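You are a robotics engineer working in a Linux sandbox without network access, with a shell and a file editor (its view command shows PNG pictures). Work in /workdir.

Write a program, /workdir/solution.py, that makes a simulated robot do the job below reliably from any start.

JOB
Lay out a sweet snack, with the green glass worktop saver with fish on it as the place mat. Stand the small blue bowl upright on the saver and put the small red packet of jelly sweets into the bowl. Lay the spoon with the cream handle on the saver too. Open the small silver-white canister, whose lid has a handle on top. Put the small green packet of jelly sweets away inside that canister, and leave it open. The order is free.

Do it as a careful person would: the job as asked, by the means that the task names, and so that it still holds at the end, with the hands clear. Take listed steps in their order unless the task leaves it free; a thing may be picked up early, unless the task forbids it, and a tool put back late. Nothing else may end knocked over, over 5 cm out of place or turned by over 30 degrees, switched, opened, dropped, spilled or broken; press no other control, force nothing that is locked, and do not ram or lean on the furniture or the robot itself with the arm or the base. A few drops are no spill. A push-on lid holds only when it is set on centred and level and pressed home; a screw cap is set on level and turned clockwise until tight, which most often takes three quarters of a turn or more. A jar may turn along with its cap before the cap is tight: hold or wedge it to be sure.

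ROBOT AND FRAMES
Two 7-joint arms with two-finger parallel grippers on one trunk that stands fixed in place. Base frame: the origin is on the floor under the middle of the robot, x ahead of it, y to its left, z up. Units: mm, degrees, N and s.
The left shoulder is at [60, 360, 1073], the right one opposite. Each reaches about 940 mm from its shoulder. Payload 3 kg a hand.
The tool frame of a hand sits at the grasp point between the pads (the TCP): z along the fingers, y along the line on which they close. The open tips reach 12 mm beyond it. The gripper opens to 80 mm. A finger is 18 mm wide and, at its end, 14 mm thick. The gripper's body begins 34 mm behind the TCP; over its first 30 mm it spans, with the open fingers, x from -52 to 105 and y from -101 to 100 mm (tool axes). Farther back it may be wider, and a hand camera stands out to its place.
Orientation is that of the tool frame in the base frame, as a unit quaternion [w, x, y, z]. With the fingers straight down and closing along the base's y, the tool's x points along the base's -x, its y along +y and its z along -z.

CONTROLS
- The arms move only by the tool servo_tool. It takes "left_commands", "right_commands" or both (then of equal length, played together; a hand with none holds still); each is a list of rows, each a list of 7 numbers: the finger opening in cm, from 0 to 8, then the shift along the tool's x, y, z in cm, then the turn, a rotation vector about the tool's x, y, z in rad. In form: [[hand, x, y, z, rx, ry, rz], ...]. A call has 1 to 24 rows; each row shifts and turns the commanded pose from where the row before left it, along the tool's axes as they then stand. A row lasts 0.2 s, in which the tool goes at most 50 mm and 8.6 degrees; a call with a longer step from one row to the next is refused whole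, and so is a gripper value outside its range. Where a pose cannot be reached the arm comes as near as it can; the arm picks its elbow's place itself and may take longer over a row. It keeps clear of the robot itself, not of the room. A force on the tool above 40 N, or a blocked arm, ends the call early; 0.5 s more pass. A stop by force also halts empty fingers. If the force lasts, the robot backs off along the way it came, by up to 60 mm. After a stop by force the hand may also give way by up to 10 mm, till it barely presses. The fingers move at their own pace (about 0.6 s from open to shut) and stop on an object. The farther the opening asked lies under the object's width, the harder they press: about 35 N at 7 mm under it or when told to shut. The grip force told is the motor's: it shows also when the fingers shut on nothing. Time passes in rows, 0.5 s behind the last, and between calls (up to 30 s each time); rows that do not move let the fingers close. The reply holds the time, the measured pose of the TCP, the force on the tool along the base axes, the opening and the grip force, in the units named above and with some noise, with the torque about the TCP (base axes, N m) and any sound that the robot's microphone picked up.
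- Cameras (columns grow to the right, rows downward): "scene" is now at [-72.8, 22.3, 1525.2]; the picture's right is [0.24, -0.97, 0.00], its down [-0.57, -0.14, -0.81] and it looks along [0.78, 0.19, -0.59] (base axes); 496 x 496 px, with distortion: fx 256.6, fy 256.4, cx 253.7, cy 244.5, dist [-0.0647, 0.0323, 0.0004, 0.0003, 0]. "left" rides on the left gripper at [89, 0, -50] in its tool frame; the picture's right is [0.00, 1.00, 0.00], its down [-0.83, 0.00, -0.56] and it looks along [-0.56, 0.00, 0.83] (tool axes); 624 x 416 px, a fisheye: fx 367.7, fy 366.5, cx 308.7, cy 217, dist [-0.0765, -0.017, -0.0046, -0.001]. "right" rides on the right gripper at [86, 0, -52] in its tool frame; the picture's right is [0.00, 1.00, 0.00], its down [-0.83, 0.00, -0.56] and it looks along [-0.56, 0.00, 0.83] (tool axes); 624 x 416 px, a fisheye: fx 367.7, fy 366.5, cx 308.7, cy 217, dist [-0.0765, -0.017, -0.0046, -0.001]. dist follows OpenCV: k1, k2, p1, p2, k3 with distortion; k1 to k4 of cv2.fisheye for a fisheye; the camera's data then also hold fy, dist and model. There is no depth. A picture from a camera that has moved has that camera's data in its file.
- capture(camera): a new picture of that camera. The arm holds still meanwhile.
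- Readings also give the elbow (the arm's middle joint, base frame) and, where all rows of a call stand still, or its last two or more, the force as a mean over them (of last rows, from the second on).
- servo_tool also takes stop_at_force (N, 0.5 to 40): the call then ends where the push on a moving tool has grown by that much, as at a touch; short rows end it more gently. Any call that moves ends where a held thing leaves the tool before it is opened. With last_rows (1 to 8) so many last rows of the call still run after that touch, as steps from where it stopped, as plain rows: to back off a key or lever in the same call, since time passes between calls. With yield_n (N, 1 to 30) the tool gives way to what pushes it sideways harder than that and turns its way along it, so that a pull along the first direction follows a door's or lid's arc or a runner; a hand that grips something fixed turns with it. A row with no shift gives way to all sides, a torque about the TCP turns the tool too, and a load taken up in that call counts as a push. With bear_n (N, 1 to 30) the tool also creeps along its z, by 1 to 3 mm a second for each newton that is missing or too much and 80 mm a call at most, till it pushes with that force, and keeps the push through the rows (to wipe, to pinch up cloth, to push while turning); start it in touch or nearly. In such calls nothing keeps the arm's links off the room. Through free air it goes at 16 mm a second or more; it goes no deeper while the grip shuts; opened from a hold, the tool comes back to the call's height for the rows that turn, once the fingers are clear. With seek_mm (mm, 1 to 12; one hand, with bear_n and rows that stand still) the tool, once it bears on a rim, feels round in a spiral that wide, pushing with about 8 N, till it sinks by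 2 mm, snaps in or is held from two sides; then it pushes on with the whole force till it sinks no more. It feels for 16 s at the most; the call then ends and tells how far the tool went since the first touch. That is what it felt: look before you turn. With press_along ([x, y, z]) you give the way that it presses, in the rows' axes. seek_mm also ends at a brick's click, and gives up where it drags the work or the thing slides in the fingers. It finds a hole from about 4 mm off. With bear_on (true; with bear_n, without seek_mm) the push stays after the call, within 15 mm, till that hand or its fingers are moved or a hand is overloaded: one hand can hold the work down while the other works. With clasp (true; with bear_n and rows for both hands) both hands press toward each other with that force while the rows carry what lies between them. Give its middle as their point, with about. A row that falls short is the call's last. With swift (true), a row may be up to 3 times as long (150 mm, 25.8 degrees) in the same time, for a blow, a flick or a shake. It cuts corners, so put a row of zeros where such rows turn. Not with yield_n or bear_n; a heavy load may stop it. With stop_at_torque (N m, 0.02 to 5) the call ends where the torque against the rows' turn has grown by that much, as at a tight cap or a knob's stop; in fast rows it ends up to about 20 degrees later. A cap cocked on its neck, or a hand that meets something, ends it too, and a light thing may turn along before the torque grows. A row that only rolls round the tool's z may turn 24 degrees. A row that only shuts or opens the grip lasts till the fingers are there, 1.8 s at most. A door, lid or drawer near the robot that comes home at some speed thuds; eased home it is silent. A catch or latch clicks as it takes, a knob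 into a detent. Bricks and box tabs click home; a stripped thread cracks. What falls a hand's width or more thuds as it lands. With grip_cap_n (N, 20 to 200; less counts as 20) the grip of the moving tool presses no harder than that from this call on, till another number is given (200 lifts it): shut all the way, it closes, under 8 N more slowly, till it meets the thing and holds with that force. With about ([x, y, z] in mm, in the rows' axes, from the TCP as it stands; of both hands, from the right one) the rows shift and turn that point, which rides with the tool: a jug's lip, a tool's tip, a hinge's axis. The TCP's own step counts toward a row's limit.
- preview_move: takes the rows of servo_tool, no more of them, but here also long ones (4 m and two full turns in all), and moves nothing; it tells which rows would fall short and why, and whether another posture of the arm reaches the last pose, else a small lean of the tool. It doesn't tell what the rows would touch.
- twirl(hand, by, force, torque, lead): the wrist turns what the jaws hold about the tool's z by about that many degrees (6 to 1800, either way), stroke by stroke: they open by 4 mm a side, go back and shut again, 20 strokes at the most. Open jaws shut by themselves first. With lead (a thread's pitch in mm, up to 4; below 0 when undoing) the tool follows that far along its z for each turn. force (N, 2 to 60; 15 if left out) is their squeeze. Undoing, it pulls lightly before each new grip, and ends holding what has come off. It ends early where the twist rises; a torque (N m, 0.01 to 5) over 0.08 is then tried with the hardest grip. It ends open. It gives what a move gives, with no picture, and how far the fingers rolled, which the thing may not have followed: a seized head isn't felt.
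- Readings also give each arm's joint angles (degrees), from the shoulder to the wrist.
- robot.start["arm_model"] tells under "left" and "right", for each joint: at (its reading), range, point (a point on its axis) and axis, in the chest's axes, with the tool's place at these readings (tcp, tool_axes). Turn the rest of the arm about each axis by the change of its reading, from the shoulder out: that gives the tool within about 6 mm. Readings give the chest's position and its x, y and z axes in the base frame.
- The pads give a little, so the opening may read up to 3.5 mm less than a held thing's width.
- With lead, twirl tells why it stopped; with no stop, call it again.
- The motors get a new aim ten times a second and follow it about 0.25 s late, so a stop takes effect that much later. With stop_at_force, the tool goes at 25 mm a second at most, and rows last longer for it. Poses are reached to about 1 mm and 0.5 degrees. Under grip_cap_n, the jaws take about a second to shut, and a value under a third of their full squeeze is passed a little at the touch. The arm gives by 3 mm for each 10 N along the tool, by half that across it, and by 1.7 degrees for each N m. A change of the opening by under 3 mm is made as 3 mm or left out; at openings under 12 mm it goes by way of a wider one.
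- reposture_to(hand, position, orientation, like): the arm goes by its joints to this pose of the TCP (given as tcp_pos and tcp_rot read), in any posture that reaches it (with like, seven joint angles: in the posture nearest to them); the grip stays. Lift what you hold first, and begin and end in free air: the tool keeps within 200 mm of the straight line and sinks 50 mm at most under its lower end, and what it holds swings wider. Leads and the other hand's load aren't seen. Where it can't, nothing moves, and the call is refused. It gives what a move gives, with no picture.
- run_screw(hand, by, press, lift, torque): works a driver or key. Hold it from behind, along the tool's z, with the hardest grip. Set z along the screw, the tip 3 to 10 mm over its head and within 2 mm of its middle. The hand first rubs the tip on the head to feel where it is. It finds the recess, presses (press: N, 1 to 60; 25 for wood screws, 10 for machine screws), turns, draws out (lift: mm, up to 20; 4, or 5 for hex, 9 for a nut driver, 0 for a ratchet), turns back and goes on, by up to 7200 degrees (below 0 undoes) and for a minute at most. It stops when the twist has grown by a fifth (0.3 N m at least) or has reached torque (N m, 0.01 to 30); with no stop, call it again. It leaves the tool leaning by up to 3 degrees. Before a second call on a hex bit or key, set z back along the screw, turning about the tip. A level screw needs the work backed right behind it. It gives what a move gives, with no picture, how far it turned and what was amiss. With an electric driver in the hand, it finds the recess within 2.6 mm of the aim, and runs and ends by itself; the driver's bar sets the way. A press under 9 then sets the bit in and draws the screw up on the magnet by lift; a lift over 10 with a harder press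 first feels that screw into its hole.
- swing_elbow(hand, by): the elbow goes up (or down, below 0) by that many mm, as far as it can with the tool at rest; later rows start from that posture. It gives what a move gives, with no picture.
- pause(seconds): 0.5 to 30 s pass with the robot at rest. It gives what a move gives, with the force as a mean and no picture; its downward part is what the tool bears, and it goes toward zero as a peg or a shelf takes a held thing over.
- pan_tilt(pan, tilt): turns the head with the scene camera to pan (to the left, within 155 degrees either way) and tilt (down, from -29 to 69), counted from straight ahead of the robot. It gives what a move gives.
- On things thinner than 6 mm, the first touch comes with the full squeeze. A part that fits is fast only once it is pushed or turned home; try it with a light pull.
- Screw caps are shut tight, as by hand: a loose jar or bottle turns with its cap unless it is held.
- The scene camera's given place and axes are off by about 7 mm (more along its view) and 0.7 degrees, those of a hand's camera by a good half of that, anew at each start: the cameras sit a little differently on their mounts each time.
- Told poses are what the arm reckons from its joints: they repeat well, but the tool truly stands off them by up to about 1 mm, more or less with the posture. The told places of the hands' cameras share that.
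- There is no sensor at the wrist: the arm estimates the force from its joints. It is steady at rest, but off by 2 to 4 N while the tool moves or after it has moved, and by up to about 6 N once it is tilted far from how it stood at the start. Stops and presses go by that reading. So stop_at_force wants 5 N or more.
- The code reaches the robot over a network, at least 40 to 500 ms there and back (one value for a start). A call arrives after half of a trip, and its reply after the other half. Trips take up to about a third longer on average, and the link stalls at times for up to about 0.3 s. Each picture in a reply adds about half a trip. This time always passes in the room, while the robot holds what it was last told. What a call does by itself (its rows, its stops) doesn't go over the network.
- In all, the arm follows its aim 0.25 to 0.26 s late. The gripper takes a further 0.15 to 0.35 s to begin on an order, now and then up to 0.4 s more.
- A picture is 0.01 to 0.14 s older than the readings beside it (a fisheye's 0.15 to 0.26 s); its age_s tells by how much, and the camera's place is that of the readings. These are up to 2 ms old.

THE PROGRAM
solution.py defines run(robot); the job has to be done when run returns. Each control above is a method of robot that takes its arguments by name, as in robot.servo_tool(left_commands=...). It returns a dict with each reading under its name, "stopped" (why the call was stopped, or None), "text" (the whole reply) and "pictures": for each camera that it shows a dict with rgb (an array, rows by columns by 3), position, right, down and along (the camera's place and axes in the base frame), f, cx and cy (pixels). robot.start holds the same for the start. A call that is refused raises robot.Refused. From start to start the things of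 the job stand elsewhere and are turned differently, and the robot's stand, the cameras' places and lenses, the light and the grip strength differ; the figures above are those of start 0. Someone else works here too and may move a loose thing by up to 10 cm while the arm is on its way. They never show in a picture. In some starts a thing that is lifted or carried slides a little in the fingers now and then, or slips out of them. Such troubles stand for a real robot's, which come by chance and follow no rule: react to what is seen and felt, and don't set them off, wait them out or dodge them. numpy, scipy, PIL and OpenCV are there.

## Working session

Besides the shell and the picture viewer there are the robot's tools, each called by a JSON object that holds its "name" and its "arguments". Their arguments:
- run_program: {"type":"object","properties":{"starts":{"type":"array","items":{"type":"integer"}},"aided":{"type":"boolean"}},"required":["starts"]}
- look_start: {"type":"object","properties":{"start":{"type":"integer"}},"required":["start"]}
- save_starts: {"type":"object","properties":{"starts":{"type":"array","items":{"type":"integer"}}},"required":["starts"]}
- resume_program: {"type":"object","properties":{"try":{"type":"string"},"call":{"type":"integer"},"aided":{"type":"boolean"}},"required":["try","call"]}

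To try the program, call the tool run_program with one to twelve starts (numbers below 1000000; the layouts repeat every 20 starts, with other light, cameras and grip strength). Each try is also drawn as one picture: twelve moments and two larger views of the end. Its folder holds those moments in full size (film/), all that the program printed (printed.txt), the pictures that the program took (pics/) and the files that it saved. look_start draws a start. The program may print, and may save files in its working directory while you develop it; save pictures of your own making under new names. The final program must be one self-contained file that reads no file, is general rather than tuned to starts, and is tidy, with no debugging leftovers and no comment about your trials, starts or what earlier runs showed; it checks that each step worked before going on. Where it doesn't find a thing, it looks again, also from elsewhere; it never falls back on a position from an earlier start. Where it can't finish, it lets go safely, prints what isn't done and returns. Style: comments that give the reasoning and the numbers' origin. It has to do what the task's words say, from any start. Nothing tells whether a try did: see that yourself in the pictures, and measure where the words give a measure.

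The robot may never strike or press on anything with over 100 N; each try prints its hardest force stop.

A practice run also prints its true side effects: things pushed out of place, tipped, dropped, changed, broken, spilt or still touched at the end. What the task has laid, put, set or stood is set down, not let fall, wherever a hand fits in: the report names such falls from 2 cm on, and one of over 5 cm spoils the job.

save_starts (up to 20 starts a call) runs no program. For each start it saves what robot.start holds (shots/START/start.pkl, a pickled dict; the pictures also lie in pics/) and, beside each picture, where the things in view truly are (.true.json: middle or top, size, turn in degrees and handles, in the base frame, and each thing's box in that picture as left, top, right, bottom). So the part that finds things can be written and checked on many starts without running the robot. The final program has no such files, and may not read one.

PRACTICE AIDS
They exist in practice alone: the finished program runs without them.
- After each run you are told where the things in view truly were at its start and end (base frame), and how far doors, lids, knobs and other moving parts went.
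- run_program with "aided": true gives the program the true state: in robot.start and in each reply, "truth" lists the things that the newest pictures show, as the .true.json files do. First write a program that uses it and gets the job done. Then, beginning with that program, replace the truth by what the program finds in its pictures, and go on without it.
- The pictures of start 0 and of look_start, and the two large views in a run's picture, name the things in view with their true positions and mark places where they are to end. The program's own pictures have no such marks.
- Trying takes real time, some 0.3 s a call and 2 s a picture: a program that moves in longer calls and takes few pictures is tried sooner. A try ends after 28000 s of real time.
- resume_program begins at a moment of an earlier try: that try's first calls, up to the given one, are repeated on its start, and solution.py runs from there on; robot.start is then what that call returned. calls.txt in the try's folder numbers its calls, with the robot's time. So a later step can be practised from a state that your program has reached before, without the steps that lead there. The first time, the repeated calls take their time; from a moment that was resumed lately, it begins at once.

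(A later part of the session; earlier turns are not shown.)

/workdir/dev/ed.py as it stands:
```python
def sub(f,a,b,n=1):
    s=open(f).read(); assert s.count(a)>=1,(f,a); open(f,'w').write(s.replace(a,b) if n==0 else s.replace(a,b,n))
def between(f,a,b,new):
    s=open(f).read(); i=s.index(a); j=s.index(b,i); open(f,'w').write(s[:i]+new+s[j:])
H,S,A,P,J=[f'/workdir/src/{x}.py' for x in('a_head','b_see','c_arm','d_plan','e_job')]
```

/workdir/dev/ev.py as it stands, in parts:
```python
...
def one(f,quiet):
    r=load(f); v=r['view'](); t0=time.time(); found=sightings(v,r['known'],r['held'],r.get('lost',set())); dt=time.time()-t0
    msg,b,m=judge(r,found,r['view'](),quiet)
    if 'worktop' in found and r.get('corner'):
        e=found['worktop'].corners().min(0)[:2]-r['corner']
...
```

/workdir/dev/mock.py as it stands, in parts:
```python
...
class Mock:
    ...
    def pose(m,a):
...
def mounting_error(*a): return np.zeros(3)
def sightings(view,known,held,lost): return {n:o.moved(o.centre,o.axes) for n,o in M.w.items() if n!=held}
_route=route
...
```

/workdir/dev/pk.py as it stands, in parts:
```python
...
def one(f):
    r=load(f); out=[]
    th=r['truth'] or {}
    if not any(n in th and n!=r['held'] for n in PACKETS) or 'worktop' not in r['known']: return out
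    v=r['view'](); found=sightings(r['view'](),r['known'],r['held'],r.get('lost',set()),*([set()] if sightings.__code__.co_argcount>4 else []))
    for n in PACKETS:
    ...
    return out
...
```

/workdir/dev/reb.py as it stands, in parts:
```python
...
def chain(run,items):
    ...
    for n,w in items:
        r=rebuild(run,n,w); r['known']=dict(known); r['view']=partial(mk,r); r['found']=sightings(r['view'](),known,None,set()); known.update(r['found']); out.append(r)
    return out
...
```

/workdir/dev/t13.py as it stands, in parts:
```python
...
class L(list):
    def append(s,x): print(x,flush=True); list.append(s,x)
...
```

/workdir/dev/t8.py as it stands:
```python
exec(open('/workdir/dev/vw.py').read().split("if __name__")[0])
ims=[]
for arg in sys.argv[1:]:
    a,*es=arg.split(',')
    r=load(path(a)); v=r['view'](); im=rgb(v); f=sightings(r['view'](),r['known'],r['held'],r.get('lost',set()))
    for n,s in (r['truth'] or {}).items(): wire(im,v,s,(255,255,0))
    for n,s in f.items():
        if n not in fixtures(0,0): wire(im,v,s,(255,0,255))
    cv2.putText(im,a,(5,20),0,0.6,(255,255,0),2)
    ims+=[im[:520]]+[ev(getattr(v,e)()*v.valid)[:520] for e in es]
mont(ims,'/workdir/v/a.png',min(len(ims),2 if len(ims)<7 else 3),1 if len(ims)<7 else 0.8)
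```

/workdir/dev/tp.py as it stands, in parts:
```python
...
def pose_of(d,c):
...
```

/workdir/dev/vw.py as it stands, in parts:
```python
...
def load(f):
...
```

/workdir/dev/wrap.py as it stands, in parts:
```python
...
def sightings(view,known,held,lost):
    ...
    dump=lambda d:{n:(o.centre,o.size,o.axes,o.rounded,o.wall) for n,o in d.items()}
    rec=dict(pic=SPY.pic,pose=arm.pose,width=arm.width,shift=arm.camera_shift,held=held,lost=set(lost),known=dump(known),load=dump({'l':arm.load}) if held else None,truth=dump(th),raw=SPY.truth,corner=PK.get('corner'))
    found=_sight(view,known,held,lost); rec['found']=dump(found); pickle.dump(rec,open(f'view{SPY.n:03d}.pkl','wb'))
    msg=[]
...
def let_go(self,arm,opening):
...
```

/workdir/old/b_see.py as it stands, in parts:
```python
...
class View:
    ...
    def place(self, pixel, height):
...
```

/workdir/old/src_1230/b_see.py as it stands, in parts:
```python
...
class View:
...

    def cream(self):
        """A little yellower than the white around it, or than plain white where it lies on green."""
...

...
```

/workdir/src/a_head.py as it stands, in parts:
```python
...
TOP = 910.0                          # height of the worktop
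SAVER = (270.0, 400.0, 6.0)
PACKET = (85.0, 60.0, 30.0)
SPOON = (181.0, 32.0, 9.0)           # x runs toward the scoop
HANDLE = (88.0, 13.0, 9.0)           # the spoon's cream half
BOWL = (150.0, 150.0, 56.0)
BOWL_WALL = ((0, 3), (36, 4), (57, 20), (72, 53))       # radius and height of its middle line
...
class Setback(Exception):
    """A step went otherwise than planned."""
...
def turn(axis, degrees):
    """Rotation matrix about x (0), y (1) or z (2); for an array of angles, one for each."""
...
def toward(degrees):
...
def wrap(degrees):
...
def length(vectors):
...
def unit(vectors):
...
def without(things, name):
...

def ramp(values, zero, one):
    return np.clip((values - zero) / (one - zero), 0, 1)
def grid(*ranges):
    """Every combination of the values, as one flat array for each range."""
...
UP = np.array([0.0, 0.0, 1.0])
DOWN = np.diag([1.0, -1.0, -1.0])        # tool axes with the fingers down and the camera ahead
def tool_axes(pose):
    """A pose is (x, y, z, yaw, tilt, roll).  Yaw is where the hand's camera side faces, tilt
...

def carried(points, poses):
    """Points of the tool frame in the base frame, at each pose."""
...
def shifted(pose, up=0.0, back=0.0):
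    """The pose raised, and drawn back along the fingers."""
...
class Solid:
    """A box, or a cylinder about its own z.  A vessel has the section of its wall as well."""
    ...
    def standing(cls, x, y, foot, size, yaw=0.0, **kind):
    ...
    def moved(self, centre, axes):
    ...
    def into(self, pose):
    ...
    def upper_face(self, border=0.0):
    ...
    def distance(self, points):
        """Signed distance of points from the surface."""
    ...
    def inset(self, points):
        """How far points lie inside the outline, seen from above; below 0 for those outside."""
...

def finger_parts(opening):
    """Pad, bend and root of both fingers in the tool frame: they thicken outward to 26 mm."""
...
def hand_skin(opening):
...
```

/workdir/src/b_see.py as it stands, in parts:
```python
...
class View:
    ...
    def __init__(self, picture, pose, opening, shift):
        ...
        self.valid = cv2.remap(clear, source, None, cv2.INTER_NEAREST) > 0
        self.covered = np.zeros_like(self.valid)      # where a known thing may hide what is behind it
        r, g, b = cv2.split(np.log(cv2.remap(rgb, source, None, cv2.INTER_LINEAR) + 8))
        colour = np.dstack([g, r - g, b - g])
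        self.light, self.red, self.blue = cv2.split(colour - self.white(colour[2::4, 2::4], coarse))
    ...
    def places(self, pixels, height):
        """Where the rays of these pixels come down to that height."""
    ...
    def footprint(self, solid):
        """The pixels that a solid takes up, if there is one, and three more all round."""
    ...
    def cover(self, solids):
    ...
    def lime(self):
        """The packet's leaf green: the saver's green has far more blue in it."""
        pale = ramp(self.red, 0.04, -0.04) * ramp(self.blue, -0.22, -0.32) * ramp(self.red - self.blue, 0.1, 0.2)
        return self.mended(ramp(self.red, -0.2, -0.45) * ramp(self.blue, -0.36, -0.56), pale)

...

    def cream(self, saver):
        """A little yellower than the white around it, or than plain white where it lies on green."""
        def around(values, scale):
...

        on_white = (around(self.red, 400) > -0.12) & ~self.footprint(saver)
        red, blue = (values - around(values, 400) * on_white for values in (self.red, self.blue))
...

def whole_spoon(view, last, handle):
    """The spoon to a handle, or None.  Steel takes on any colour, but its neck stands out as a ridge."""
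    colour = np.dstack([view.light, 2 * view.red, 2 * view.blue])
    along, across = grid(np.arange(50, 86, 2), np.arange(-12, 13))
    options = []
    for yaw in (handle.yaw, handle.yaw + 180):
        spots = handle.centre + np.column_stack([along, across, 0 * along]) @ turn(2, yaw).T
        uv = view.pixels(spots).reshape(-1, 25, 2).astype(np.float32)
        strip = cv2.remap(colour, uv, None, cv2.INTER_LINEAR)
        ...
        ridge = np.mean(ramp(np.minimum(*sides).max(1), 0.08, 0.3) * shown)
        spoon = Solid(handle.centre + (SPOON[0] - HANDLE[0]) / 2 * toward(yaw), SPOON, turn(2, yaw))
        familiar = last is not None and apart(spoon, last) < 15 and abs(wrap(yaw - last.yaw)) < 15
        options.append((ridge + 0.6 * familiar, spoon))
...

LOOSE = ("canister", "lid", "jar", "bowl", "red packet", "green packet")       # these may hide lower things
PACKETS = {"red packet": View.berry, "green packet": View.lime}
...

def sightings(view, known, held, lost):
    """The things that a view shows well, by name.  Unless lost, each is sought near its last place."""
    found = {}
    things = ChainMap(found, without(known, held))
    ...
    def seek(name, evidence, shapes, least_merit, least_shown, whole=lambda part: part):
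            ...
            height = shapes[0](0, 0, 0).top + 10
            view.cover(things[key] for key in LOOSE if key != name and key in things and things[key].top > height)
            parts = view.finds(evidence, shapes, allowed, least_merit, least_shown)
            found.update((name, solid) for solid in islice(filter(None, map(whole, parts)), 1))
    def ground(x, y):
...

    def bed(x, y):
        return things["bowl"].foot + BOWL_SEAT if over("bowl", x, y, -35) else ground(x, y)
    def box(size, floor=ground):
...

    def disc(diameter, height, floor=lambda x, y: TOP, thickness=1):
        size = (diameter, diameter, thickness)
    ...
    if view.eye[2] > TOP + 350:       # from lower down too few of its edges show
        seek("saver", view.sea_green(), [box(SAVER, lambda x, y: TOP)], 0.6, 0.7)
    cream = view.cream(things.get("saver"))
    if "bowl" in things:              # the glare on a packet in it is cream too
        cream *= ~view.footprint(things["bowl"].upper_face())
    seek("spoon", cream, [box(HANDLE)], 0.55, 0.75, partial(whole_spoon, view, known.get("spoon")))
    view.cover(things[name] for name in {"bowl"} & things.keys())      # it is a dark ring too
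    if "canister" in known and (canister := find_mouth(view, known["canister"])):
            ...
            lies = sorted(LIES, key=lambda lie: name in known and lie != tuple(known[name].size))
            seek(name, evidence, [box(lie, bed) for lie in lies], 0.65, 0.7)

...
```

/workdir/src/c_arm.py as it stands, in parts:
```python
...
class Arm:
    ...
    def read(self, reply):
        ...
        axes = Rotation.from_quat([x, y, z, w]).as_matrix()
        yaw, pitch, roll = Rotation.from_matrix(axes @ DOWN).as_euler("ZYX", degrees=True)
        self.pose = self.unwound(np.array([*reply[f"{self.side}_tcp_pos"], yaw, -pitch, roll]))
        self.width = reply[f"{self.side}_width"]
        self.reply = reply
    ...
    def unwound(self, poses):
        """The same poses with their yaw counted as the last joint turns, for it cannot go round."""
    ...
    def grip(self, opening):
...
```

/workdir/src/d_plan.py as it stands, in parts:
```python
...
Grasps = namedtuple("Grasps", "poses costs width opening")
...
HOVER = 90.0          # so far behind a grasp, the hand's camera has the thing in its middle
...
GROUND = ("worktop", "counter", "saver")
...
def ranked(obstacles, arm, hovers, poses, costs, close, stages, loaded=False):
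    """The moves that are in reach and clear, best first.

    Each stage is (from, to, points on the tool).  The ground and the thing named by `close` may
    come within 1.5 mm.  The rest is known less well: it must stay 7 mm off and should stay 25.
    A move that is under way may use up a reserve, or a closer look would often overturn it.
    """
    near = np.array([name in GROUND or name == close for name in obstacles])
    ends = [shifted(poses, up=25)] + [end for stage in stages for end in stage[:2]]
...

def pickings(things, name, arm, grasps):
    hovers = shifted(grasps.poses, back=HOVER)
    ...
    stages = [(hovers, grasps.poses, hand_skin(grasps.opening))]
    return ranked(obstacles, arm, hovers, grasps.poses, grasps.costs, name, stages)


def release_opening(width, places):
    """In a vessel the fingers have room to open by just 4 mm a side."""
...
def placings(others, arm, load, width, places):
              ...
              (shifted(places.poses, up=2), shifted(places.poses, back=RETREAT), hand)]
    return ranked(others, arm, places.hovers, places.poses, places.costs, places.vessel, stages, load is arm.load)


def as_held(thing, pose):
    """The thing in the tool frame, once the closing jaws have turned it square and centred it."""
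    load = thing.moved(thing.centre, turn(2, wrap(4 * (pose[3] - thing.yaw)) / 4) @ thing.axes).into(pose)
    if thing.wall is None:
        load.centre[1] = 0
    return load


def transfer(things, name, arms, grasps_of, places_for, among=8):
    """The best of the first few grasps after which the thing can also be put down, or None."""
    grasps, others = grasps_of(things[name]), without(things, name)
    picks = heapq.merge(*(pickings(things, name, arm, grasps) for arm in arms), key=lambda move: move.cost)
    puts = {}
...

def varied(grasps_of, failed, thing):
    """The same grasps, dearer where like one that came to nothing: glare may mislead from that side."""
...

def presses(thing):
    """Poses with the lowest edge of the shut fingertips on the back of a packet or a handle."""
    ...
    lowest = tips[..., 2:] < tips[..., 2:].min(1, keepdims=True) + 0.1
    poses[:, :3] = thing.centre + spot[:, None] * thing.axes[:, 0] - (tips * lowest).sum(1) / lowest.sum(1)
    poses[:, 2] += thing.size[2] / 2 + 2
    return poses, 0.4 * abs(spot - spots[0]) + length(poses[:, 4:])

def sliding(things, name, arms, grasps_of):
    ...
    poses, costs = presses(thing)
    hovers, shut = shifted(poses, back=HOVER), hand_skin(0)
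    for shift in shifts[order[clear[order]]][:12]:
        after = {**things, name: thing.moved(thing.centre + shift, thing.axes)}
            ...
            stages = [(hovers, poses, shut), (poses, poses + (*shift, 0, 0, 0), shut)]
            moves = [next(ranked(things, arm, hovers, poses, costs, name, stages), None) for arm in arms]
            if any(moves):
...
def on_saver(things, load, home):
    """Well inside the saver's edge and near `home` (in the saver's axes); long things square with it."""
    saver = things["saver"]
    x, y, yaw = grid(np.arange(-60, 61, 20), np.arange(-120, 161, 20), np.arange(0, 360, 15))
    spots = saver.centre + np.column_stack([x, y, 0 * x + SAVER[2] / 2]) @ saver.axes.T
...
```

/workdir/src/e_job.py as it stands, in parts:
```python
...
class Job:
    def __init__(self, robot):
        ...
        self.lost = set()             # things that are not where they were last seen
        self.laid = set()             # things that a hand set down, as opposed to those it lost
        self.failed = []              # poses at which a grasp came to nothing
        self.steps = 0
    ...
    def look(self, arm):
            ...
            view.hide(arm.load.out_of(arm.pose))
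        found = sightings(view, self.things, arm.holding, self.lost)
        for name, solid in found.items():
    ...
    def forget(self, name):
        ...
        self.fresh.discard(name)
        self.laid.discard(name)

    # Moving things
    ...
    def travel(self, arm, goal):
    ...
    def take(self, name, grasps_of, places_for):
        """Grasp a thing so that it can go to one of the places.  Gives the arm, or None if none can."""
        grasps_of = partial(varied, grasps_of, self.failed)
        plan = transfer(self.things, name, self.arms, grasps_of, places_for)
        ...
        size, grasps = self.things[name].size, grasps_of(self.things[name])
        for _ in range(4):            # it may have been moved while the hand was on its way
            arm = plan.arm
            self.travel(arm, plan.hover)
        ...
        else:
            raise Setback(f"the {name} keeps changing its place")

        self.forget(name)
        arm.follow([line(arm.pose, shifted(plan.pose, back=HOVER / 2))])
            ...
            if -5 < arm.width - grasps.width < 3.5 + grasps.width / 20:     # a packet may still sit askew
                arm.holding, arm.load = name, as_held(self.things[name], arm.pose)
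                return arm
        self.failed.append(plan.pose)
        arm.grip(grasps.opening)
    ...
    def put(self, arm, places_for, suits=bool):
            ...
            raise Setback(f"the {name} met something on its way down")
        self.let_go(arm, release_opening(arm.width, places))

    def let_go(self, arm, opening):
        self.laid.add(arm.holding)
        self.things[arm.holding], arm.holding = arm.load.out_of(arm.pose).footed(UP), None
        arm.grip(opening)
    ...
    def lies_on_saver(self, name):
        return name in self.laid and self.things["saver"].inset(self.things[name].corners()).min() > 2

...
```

View /workdir/v/a.png

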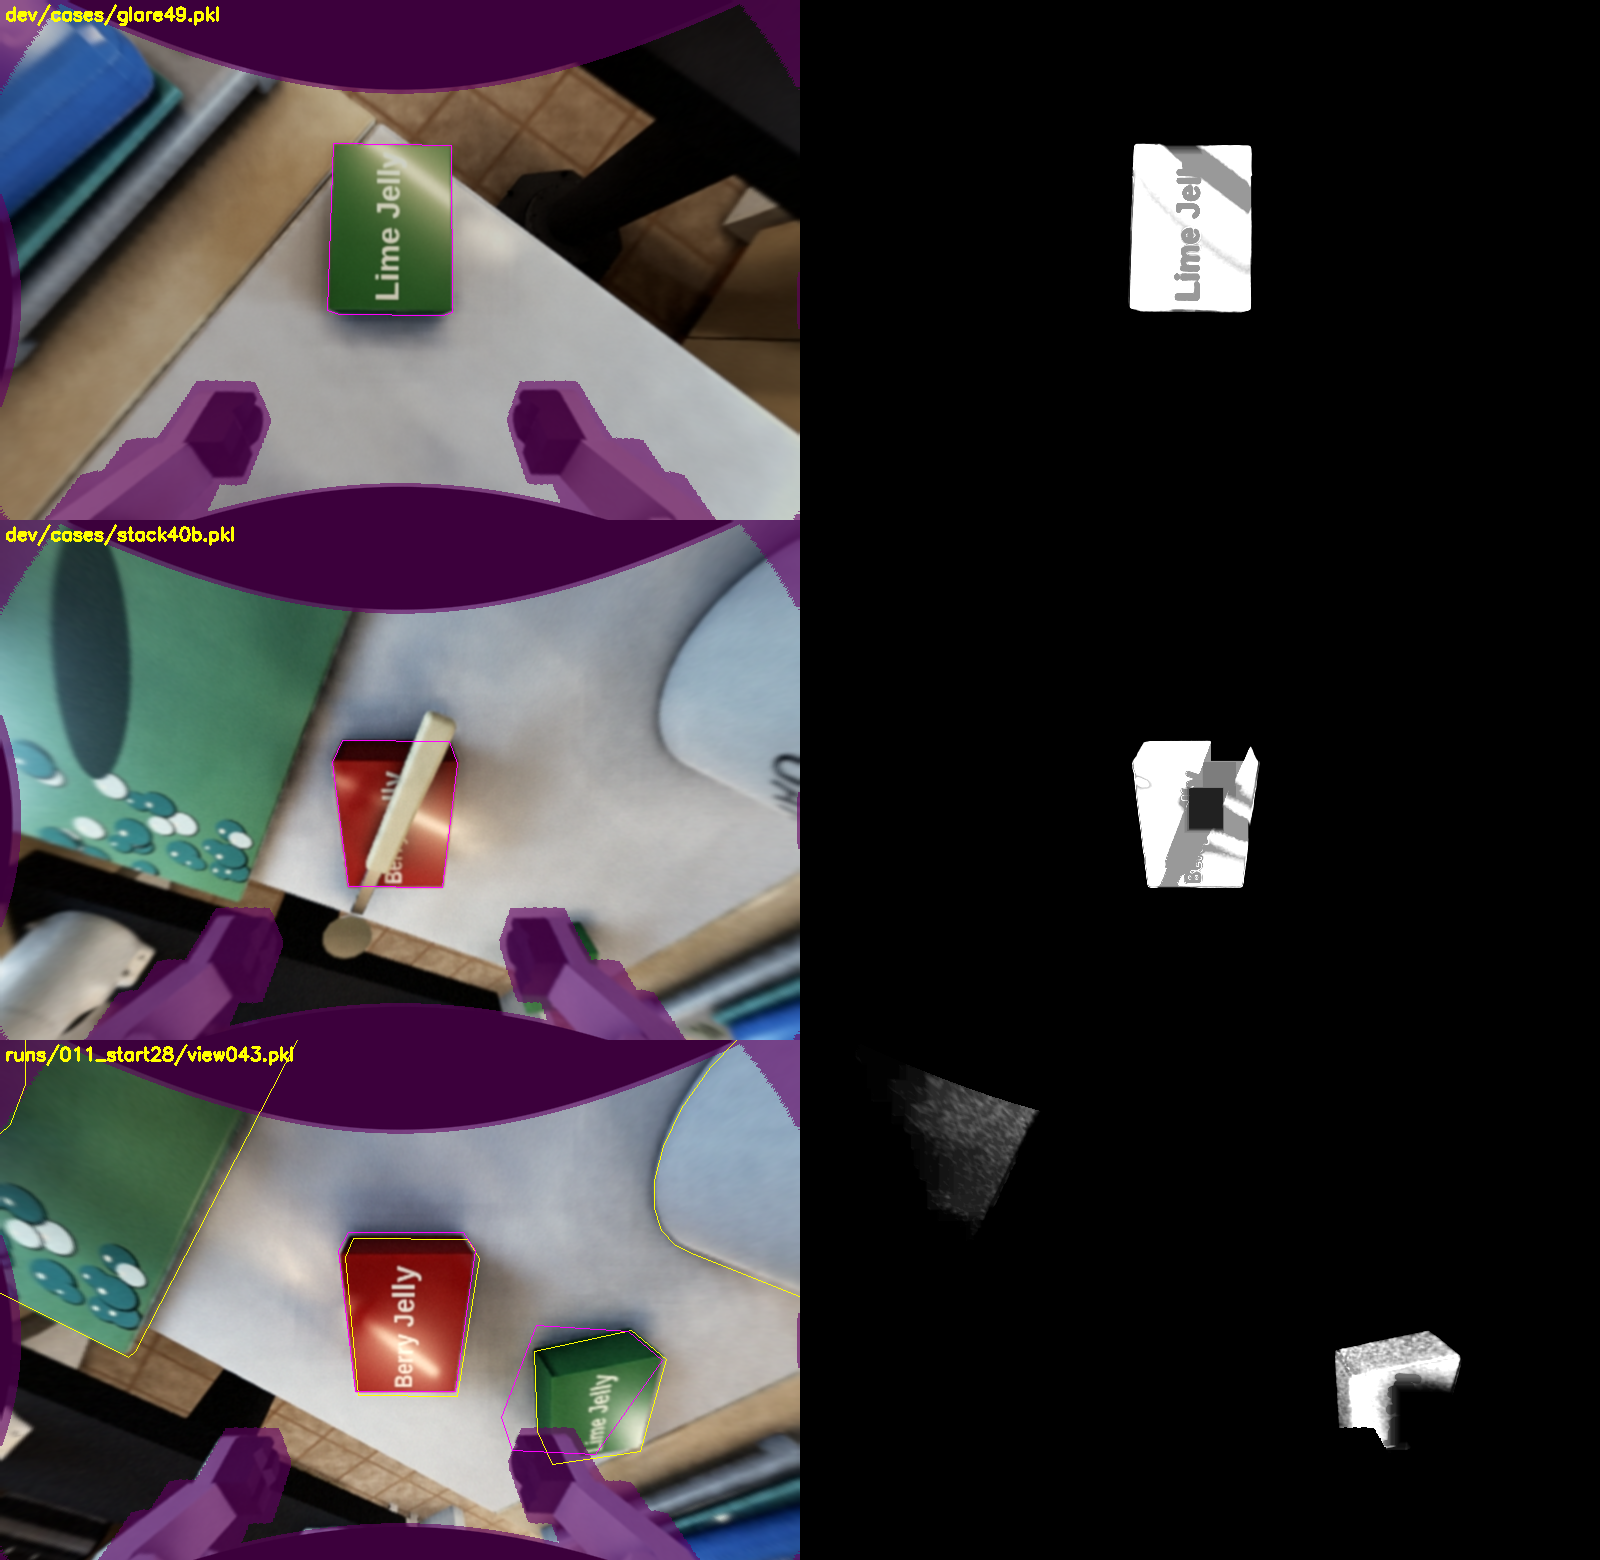

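```bash
cd /workdir; python3 dev/t8.py runs/011_start27/view075.pkl,lime runs/011_start29/view027.pkl,lime runs/010_start3/view057.pkl,lime; python3 - <<'EOF'
exec(open('/workdir/dev/vw.py').read().split("if __name__")[0])
v=load('runs/011_start28/view043.pkl')['view']()
for x in range(560,650,8): print(x,[float('%.2f'%a[385,x]) for a in (v.light,v.red,v.blue)])
EOF
```

```text
560 [-0.44, -0.59, -0.6]
568 [-0.43, -0.59, -0.57]
576 [-0.42, -0.56, -0.56]
584 [-0.36, -0.5, -0.51]
592 [-0.01, -0.15, -0.24]
600 [0.15, -0.05, -0.15]
608 [-0.07, -0.23, -0.29]
616 [0.06, -0.15, -0.21]
624 [0.16, -0.07, -0.15]
632 [0.24, -0.04, -0.12]
640 [0.27, -0.03, -0.11]
648 [-0.08, 0.05, -0.08]
```

View /workdir/v/a.png

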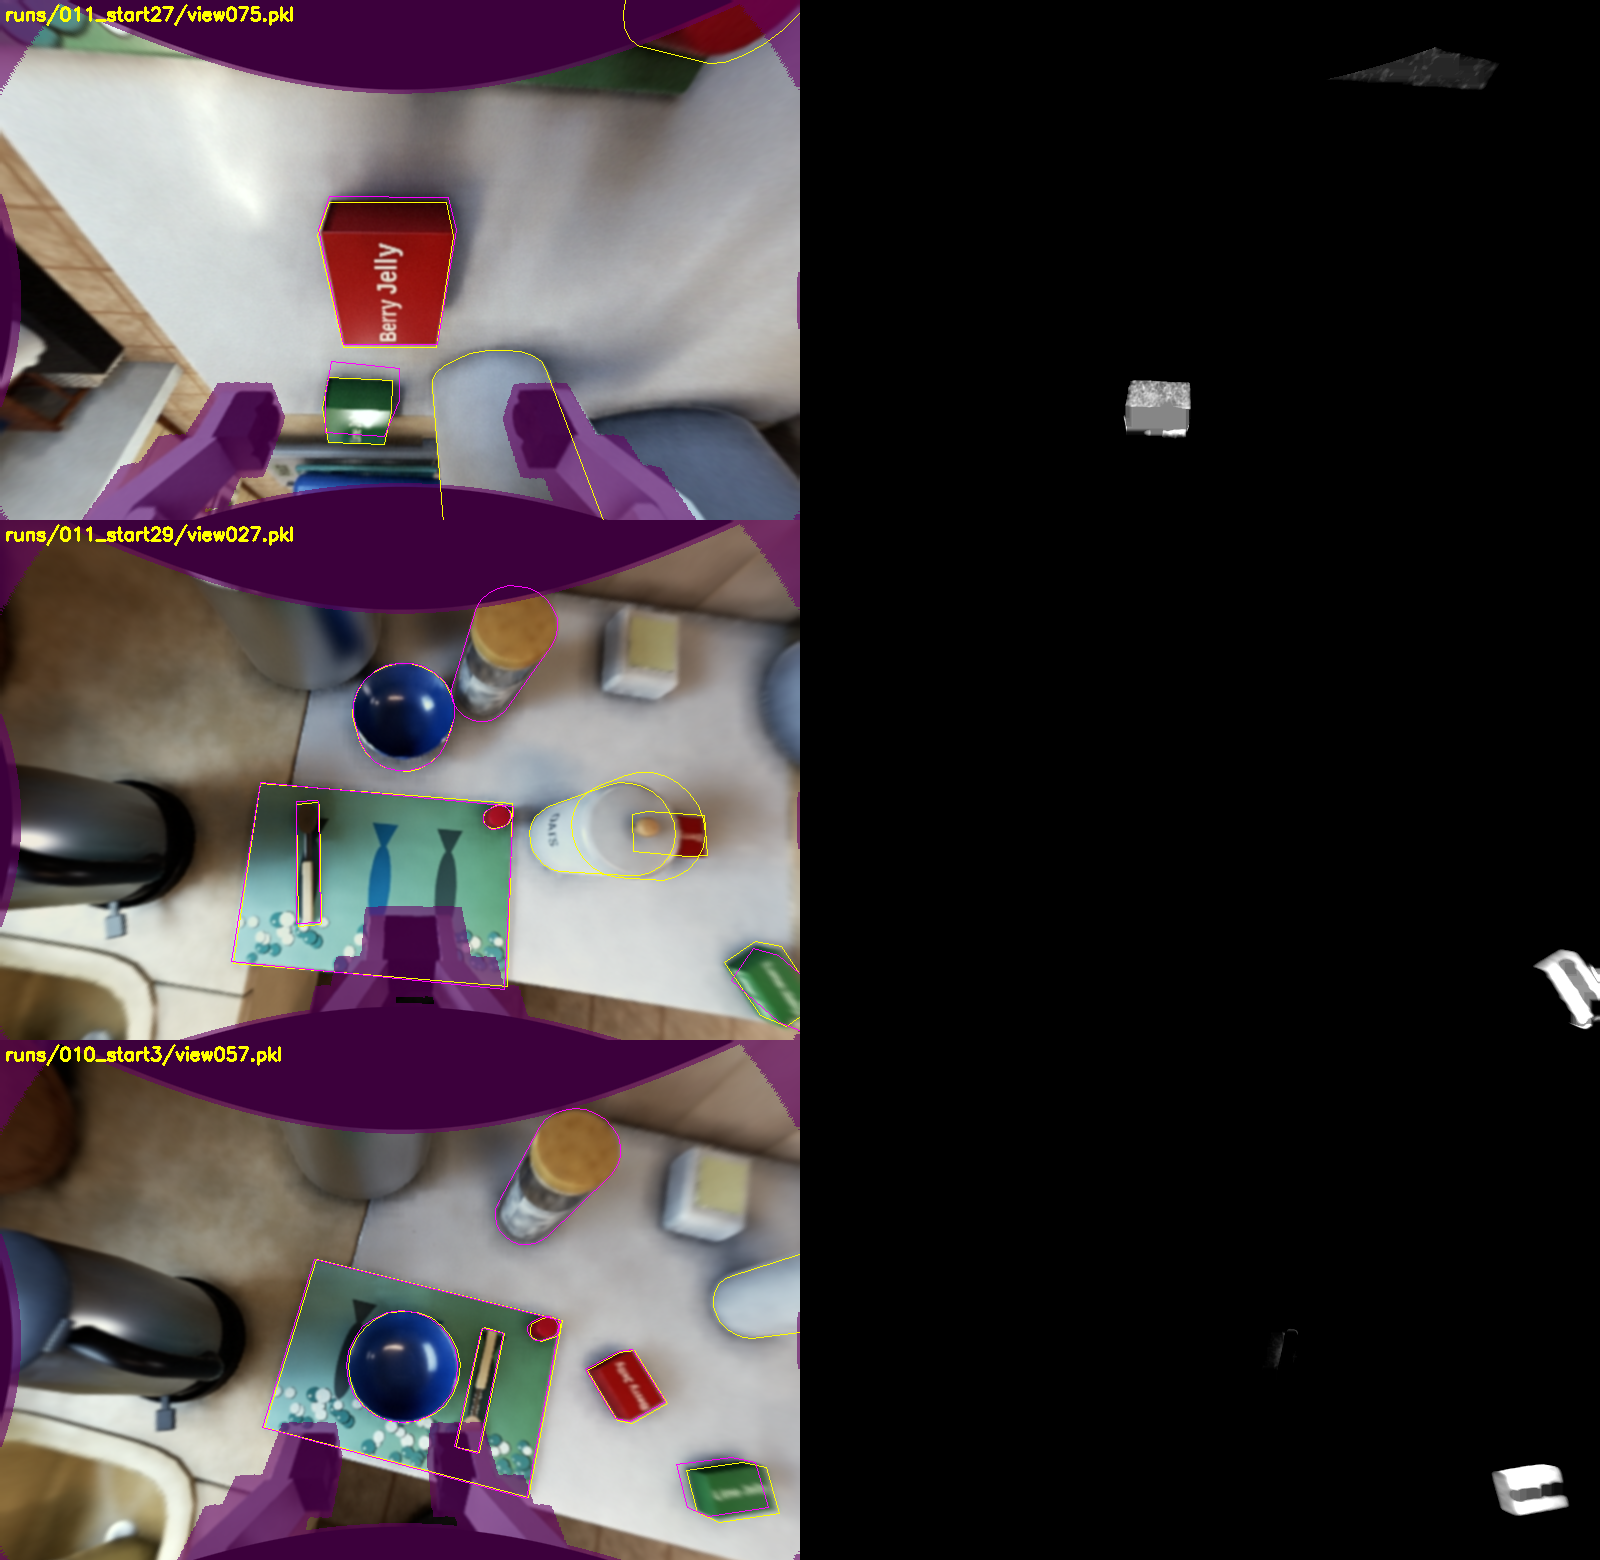

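```bash
cd /workdir; cat > /tmp/e.py <<'EOF'
exec(open('/workdir/dev/ed.py').read())
# --- glare
sub(S,'''        self.covered = np.zeros_like(self.valid)      # where a known thing may hide what is behind it
''','''        self.covered = np.zeros_like(self.valid)      # where a known thing may hide what is behind it
        self.glass = np.zeros_like(self.valid)        # where the saver is
''')
sub(S,'''        pale = ramp(self.red, 0.04, -0.04) * ramp(self.blue, -0.22, -0.32) * ramp(self.red - self.blue, 0.1, 0.2)
''','''        pale = ramp(self.red, 0.06, -0.02) * ramp(self.red + self.blue, -0.16, -0.28) * ~self.glass
''')
sub(S,'def cream(self, saver):','def cream(self):')
sub(S,'''than plain white where it lies on green."""''','''than plain white where it lies on a colour."""''')
sub(S,'on_white = (around(self.red, 400) > -0.12) & ~self.footprint(saver)','on_white = (np.abs(around(self.red, 400) - 0.04) < 0.16) & ~self.glass')
sub(S,'''    cream = view.cream(things.get("saver"))
''','''    if "saver" in things:
        view.glass = view.footprint(things["saver"].upper_face(-8))
    cream = view.cream()
''')

# --- leaning
sub(H,'''def ramp(values''','''def swing(one, other):
    """The least rotation that takes one direction to the other."""
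    axis = np.cross(one, other)
    return Rotation.from_rotvec(unit(axis) * np.arctan2(length(axis), np.dot(one, other))).as_matrix()


def ramp(values''')
sub(H,'''def carried(points''','''def pose_of(position, axes):
    angles = Rotation.from_matrix(axes @ DOWN).as_euler("ZYX", degrees=True)
    return np.concatenate([position, angles * (1, -1, 1)], -1)


def carried(points''')
sub(A,'''        yaw, pitch, roll = Rotation.from_matrix(axes @ DOWN).as_euler("ZYX", degrees=True)
        self.pose = self.unwound(np.array([*reply[f"{self.side}_tcp_pos"], yaw, -pitch, roll]))
''','''        self.pose = self.unwound(pose_of(reply[f"{self.side}_tcp_pos"], axes))
''')
sub(H,'''def finger_parts(opening):''','''def settled(solid, supports):
    """A level box as it comes to rest on low things, tipped so that its middle is as low as can be.

    The spoon is too narrow to stay rolled over an edge, so it bears on its middle line only.
    """
    breadth = 0 if solid.size[0] == SPOON[0] else solid.size[1]
    under = np.column_stack(grid(np.linspace(-0.5, 0.5, 19) * solid.size[0], np.linspace(-0.5, 0.5, 7) * breadth))
    spots = solid.centre + under @ solid.axes[:, :2].T
    # The lid's top is its knob; the rest of it is about as high as a packet.
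    heights = np.max([np.where(other.inset(spots) > 0, min(other.top, TOP + SAVER[2] + PACKET[2]), TOP)
                      for other in supports], 0)
    slopes = np.column_stack(grid(*2 * [np.linspace(-0.6, 0.6, 31)]))
    lifts = (heights - slopes @ under.T).max(1)
    best = np.argmin(lifts + length(slopes))          # of equally low poses, the most level
    normal = unit(np.append(-slopes[best], 1))
    return solid.moved((*solid.centre[:2], lifts[best] + solid.size[2] / 2 / normal[2]), solid.axes @ swing(UP, normal))


def finger_parts(opening):''')
sub(S,'''def whole_spoon(view, last, handle):''','''def whole_spoon(view, last, resting, handle):''')
sub(S,'along, across = grid(np.arange(50, 86, 2), np.arange(-12, 13))','along, across = grid(np.arange(4, 40, 2), np.arange(-12, 13))')
sub(S,'''        spots = handle.centre + np.column_stack([along, across, 0 * along]) @ turn(2, yaw).T
''','''        spoon = resting(Solid(handle.centre + HANDLE_BACK * toward(yaw), SPOON, turn(2, yaw)))
        spots = spoon.centre + np.column_stack([along, across, 0 * along]) @ spoon.axes.T
''')
sub(S,'''        spoon = Solid(handle.centre + (SPOON[0] - HANDLE[0]) / 2 * toward(yaw), SPOON, turn(2, yaw))
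''','')
sub(H,'''BOWL = (150''','''HANDLE_BACK = 46.5                   # from the middle of the spoon to that of the handle
BOWL = (150''')
sub(S,'''def sightings(view, known, held, lost):
    """The things that a view shows well, by name.  Unless lost, each is sought near its last place."""
''','''def sightings(view, known, held, lost, loose):
    """The things that a view shows well, by name.  Unless lost, each is sought near its last place.

    Loose things left the hand by themselves, so they may have come down on others.
    """
''')
sub(S,'''            view.cover(things[key] for key in LOOSE if key != name and key in things and things[key].top > height)
''','''            view.cover(solid for key, solid in without(things, name).items()
                       if key in loose or key in MOVABLE and solid.top > height)
''')
sub(S,'LOOSE = ("canister", "lid", "jar", "bowl", "red packet", "green packet")       # these may hide lower things','MOVABLE = ("canister", "lid", "jar", "bowl", "red packet", "green packet")     # these may hide lower things')
between(S,'''    def bed(x, y):''','''    def disc(''','''    def resting(name, solid):
        if name not in loose:
            return solid
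        return settled(solid, [other for other in without(things, name).values() if other.top < TOP + 50])

    def saver(x, y, yaw):
        return Solid.standing(x, y, TOP, SAVER, yaw)

    def packet(name, lie, x, y, yaw):
        return resting(name, Solid.standing(x, y, ground(x, y), lie, yaw))

    def handle(x, y, yaw):
        if "spoon" in known:          # which end has the scoop tells how it can lean
            yaw += 180 * (abs(wrap(yaw - known["spoon"].yaw)) > 90)
        spoon = resting("spoon", Solid.standing(*((x, y) + HANDLE_BACK * toward(yaw)[:2]), ground(x, y), SPOON, yaw))
        return Solid(spoon.centre - HANDLE_BACK * spoon.axes[:, 0], HANDLE, spoon.axes)

''')
sub(S,'[box(SAVER, lambda x, y: TOP)]','[saver]')
sub(S,'''    seek("spoon", cream, [box(HANDLE)], 0.55, 0.75, partial(whole_spoon, view, known.get("spoon")))
''','''    seek("spoon", cream, [handle], 0.55, 0.75, partial(whole_spoon, view, known.get("spoon"), partial(resting, "spoon")))
''')
sub(S,'[box(lie, bed) for lie in lies]','[partial(packet, name, lie) for lie in lies]')

# --- planner
between(P,'def as_held(','def transfer(','''def as_held(thing, pose):
    """The thing in the tool frame, once the closing jaws have turned it square and centred it."""
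    load = thing.into(pose)
    if not load.rounded:
        across = load.axes[:, np.abs(load.axes[1]).argmax()]
        load.axes = swing(across, (0, across[1], 0)) @ load.axes
    if load.wall is None:
        load.centre[1] = 0
    return load


''')
sub(P,'''The ground and the thing named by `close` may
''','''The ground and the things named in `close` may
''')
sub(P,'name in GROUND or name == close','name in GROUND or name in close')
sub(P,'''    return ranked(obstacles, arm, hovers, grasps.poses, grasps.costs, name, stages)
''','''    return ranked(obstacles, arm, hovers, grasps.poses, grasps.costs, touching(things, name), stages)
''')
sub(P,'''def pickings(''','''def touching(things, name):
    """A thing itself and what it lies on."""
    skin = things[name].skin()
    return [key for key, solid in things.items() if solid.distance(skin).min() < 2 and solid.top < TOP + 50] + [name]


def pickings(''')
sub(P,'places.costs, places.vessel, stages','places.costs, [places.vessel], stages')
sub(P,'next(ranked(things, arm, hovers, poses, costs, name, stages), None)','next(ranked(things, arm, hovers, poses, costs, close, stages), None)')
sub(P,'''    hovers, shut = shifted(poses, back=HOVER), hand_skin(0)
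''','''    hovers, shut, close = shifted(poses, back=HOVER), hand_skin(0), touching(things, name)
''')
between(P,'def varied(','def presses(','''def adapted(grasps_of, failed, thing):
    """The same grasps, leaning as the thing does, and dearer where one like them came to nothing."""
    lean = swing(UP, thing.axes[:, 2])
    poses, costs, width, opening = grasps_of(thing.moved(thing.centre, lean.T @ thing.axes))
    poses = pose_of(thing.centre + (poses[:, :3] - thing.centre) @ lean.T, lean @ tool_axes(poses))
    alike = ((length(poses[:, :3] - pose[:3]) < 40) & (length(wrap(poses[:, 3:] - pose[3:])) < 20) for pose in failed)
    return Grasps(poses, costs + 20 * sum(alike), width, opening)


''')
sub(P,'''    poses[:, :3] = thing.centre + spot[:, None] * thing.axes[:, 0] - (tips * lowest).sum(1) / lowest.sum(1)
    poses[:, 2] += thing.size[2] / 2 + 2
''','''    back = thing.upper_face().centre + spot[:, None] * thing.axes[:, 0]
    poses[:, :3] = back + 2 * UP - (tips * lowest).sum(1) / lowest.sum(1)
''')
sub(P,'''    saver = things["saver"]
    x, y, yaw = grid(np.arange(-60''','''    saver = things["saver"].moved(things["saver"].centre, turn(2, wrap(2 * things["saver"].yaw) / 2))     # x ahead
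    x, y, yaw = grid(np.arange(-60''')

# --- job
sub(J,'''        self.laid = set()             # things that a hand set down, as opposed to those it lost
''','''        self.loose = set()            # things that a hand has taken up and not set down
''')
sub(J,'sightings(view, self.things, arm.holding, self.lost)','sightings(view, self.things, arm.holding, self.lost, self.loose - {arm.holding})')
sub(J,'''        self.laid.discard(name)
''','')
sub(J,'partial(varied, grasps_of, self.failed)','partial(adapted, grasps_of, self.failed)')
sub(J,'''                arm.holding, arm.load = name, as_held(self.things[name], arm.pose)
''','''                arm.holding, arm.load = name, as_held(self.things[name], arm.pose)
                self.loose.add(name)
''')
sub(J,'''        self.laid.add(arm.holding)
''','')
sub(J,'''        self.let_go(arm, release_opening(arm.width, places))
''','''        self.loose.discard(name)
        self.let_go(arm, release_opening(arm.width, places))
''')
sub(J,'return name in self.laid and self.things','return name not in self.loose and self.things')
sub(J,'''        for _ in range(4):            # it may have been moved while the hand was on its way
''','''        for _ in range(3):            # it may have been moved while the hand was on its way
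''')
sub(J,'''        else:
            raise Setback(f"the {name} keeps changing its place")
''','''        else:                         # close views make nothing of it, so the one from above has to do
            arm = plan.arm
            self.travel(arm, plan.hover)
            arm.grip(grasps.opening)
''')
EOF
python3 /tmp/e.py
sed -i 's/def sightings(view,known,held,lost):/def sightings(view,known,held,lost,loose):/; s/_sight(view,known,held,lost)/_sight(view,known,held,lost,loose)/; s/lost=set(lost),/lost=set(lost),loose=set(loose),/' dev/wrap.py
sed -i "s/r.get('lost',set()))/r.get('lost',set()),r.get('loose',set()))/" dev/ev.py dev/t8.py
sed -i "s/,\*(\[set()\] if sightings.__code__.co_argcount>4 else \[\]))/,r.get('loose',set()))/" dev/pk.py
sed -i "s/known,None,set())/known,None,set(),set())/" dev/reb.py
grep -n "sightings\|laid" dev/mock.py dev/mockd.py; cat dev/mock.py
```

```text
dev/mock.py:65:def sightings(view,known,held,lost): return {n:o.moved(o.centre,o.axes) for n,o in M.w.items() if n!=held}
"""kinematic stand-in: perfect sight, rigid grasp, touch by height"""
exec(open('/workdir/dev/layouts.py').read().split("if __name__")[0])
exec(open('/workdir/dev/truthlib.py').read())
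import time
LAY=json.load(open('/workdir/dev/layouts.json'))
def world_of(s):
    th,pk=true_things(truth(s),None)
    for t in pk:
        n='red packet' if list(t['centre'][:2])==LAY[str(s%20)]['red'] else 'green packet'
        th[n]=Solid.standing(*t['centre'][:2],TOP,PACKET,t['yaw'])
    c=th['canister'].centre; th['lid']=Solid.standing(c[0],c[1],1031,LID,rounded=True)
    b=th['bowl'].centre; th['jar']=Solid.standing(b[0]+80,b[1]-120,TOP,JAR,rounded=True)
    sv=th['saver'].centre; th.setdefault('bottle top',Solid.standing(sv[0]+110,sv[1]-170,916,BOTTLE_TOP,rounded=True))
    th.update(fixtures(*LAY[str(s%20)]['corner']))
    return th
class Abort(Exception): pass
class Mock:
    Refused=KeyError
    def __init__(m,s):
        m.start=pickle.load(open(f'/workdir/shots/{s}/start.pkl','rb')); m.w=world_of(s); m.t=0; m.pics=0; m.calls=0
        m.p={}; m.R={}; m.width={}; m.held={}; m.worst={}; m.hook=None
        for a in('left','right'):
            w,x,y,z=m.start[a+'_tcp_rot']; m.R[a]=Rotation.from_quat([x,y,z,w]).as_matrix(); m.p[a]=np.array(m.start[a+'_tcp_pos']); m.width[a]=80
    def pose(m,a):
        e=Rotation.from_matrix(m.R[a]@DOWN).as_euler('ZYX',degrees=True); return np.r_[m.p[a],e[0],-e[1],e[2]]
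    def support(m,n):
        o=m.w[n]; h=np.r_[o.centre[:2],TOP]
        if n!='bowl' and m.w['bowl'].inset(h)>30: return m.w['bowl'].foot+BOWL_SEAT
        return TOP+6*(m.w['saver'].inset(h)>0)
    def servo_tool(m,stop_at_force=None,bear_n=None,press_along=None,**k):
        (key,rows),=k.items(); a=key.split('_')[0]; stopped=None; m.calls+=1; m.t+=0.8
        assert 1<=len(rows)<=24
        for r in rows:
            r=np.array(r); assert length(r[1:4])<=5 and np.degrees(length(r[4:]))<=8.6,r
            m.t+=max(0.2,length(r[1:4])/2.5 if stop_at_force else 0)
            if bear_n:
                m.w[m.pressed].centre+=m.R[a]@r[1:4]*10
            m.p[a]=m.p[a]+m.R[a]@r[1:4]*10; m.R[a]=m.R[a]@Rotation.from_rotvec(r[4:]).as_matrix(); P=m.pose(a)
            if a in m.held:
                n,l=m.held[a]; m.w[n]=l.out_of(P)
                if r[0]>0:
                    o=m.w[n] if m.w[n].rounded else m.w[n].footed(np.eye(3)[2]); fall=o.foot-m.support(n); o.centre[2]-=fall; m.w[n]=o; del m.held[a]
                    m.log.append(f'put {n} {a[0]} {P.round()} fall {fall:.0f}')
                elif stop_at_force and m.w[n].foot<m.support(n): stopped='touch'; break
            if a not in m.held:
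                m.width[a]=r[0]*10
                if r[0]==0 and stop_at_force:
                    hit=[n for n in('spoon','red packet','green packet') if m.w[n].distance(carried(hand_skin(0),P)).min()<0]
                    if hit: m.pressed=hit[0]; m.log.append(f'press {hit[0]} {a[0]} {P.round()}'); stopped='touch'; break
                elif r[0]==0 and len(rows)==1:
                    for n in('spoon','red packet','green packet','lid','bowl'):
                        if m.w[n].distance(m.p[a])<10:
                            l=as_held(m.w[n],P); m.held[a]=(n,l); m.log.append(f'take {n} {a[0]} {P.round()}')
                            m.width[a]={'spoon':13,'lid':20,'bowl':6.5}.get(n) or l.size[np.abs(l.axes[1]).argmax()]; break
            if m.hook: m.hook(m,a)
        out={'stopped':stopped}
        for a in m.p:
            x,y,z,w=Rotation.from_matrix(m.R[a]).as_quat(); out.update({a+'_tcp_rot':[w,x,y,z],a+'_tcp_pos':m.p[a].tolist(),a+'_width':m.width[a],a+'_joint angles':[0]*7})
        return out
    def capture(m,camera): m.pics+=1; m.t+=0.5; return {'pictures':{camera:m.p[camera]}}
class View:
    def __init__(v,pic,*a): v.eye=pic+(0,0,90)
    def hide(v,s): pass
def mounting_error(*a): return np.zeros(3)
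def sightings(view,known,held,lost): return {n:o.moved(o.centre,o.axes) for n,o in M.w.items() if n!=held}
_route=route
def route(things,arm,goal):
    try: return _route(things,arm,goal)
    except Setback:
        goal=arm.unwound(goal); print('ROUTE',arm.side,arm.pose.round(),goal.round(),arm.holding)
        ob=without(things,arm.holding)
        for h in(1100,1200,1300):
            ends=[shifted(e,up=max(h-e[2],0)) for e in(arm.pose,goal)]
            for nm,a,b in zip(('rise','cross','sink'),[arm.pose,*ends],[*ends,goal]):
                leg=arm.drawn_in(line(a,b)); g=gaps(ob,arm,leg,arm.skin())
                print('  ',h,nm,'strain',arm.strain(leg).max().round(2),{n:(g[0,i].round(),g[:,i].min().round(),g[-1,i].round()) for i,n in enumerate(ob) if g[:,i].min()<18})
        raise Abort
def disturb(m,name,rng,gap=10):
    o=m.w[name]
    for _ in range(200):
        d=toward(rng.uniform(0,360))*rng.uniform(40,100); n=o.moved(o.centre+d,turn(2,rng.uniform(-30,30))@o.axes); sk=n.skin()
        if m.w['worktop'].inset(sk).min()>0 and all(b.distance(sk).min()>gap and n.distance(b.centre)>0 for k,b in m.w.items() if k not in(name,'worktop','counter')) and min(length(n.centre[:2]-(60,y)) for y in(360,-360))<880:
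            m.w[name]=n; return
def go(s,seed=None,verbose=True):
    global M
    M=Mock(s); M.log=[]; t=time.time()
    if seed is not None:
        rng=np.random.default_rng(seed)
        for n in('spoon','red packet','green packet'): disturb(M,n,rng)
    job=Job(M); fh=job.free_hands; cnt=[0]
    def free():
        cnt[0]+=1
        if cnt[0]>2: raise Abort
        fh()
    job.free_hands=free
    try: unmet=job.do()
    except Abort: unmet=[Goal('ABORT',0,0,0)]
    print(f'== {s} {seed} unmet',[g.words for g in unmet],f'sim {M.t:.0f}s calls {M.calls} pics {M.pics} cpu {time.time()-t:.0f}s takes',sum(l[0]=='t' for l in M.log),flush=True)
    if verbose: print('   '+'\n   '.join(M.log))
if __name__=='__main__':
    np.set_printoptions(suppress=True,linewidth=200,legacy='1.25')
    for s in sys.argv[1:]: go(int(s))
```

```bash
cd /workdir; sed -i 's/def sightings(view,known,held,lost):/def sightings(view,known,held,lost,loose):/' dev/mock.py; awk 'length>120{print FILENAME": "FNR": "$0}' src/*.py; python3 - <<'EOF'
exec(open('/workdir/dev/vw.py').read().split("if __name__")[0])
for n in 'abc':
    r=pickle.load(open(f'dev/cases/stack40{n}.pkl','rb')); r['loose']={'spoon'}; pickle.dump(r,open(f'dev/cases/stack40{n}.pkl','wb'))
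    r=load(f'dev/cases/stack40{n}.pkl'); t=time.time(); f=sightings(r['view'](),r['known'],None,set(),{'spoon'})
    print(n,time.time()-t,{k:(s.centre.round(),s.yaw.round(),s.axes[2].round(2)) for k,s in f.items() if k in('spoon','red packet')})
EOF
sed -i 's/getattr(v,e)()\*v.valid/getattr(w,e)()*v.valid/; s/f=sightings(r\[.view.\](),/w=r["view"](); f=sightings(w,/' dev/t8.py; python3 dev/t8.py dev/cases/stack40a.pkl,cream dev/cases/stack40b.pkl,cream runs/011_start28/view043.pkl,lime
```

```text
src/b_see.py: 392:     seek("spoon", cream, [handle], 0.55, 0.75, partial(whole_spoon, view, known.get("spoon"), partial(resting, "spoon")))
a 1.3252003192901611 {'red packet': (array([648.,  73., 925.]), 28.0, array([0., 0., 1.]))}
b 0.9630608558654785 {'spoon': (array([625.,  66., 945.]), -170.0, array([0., 0., 1.])), 'red packet': (array([649.,  69., 925.]), -152.0, array([0., 0., 1.]))}
c 1.5779013633728027 {'spoon': (array([623.,  68., 945.]), -170.0, array([0., 0., 1.])), 'red packet': (array([648.,  72., 925.]), -151.0, array([0., 0., 1.]))}
```

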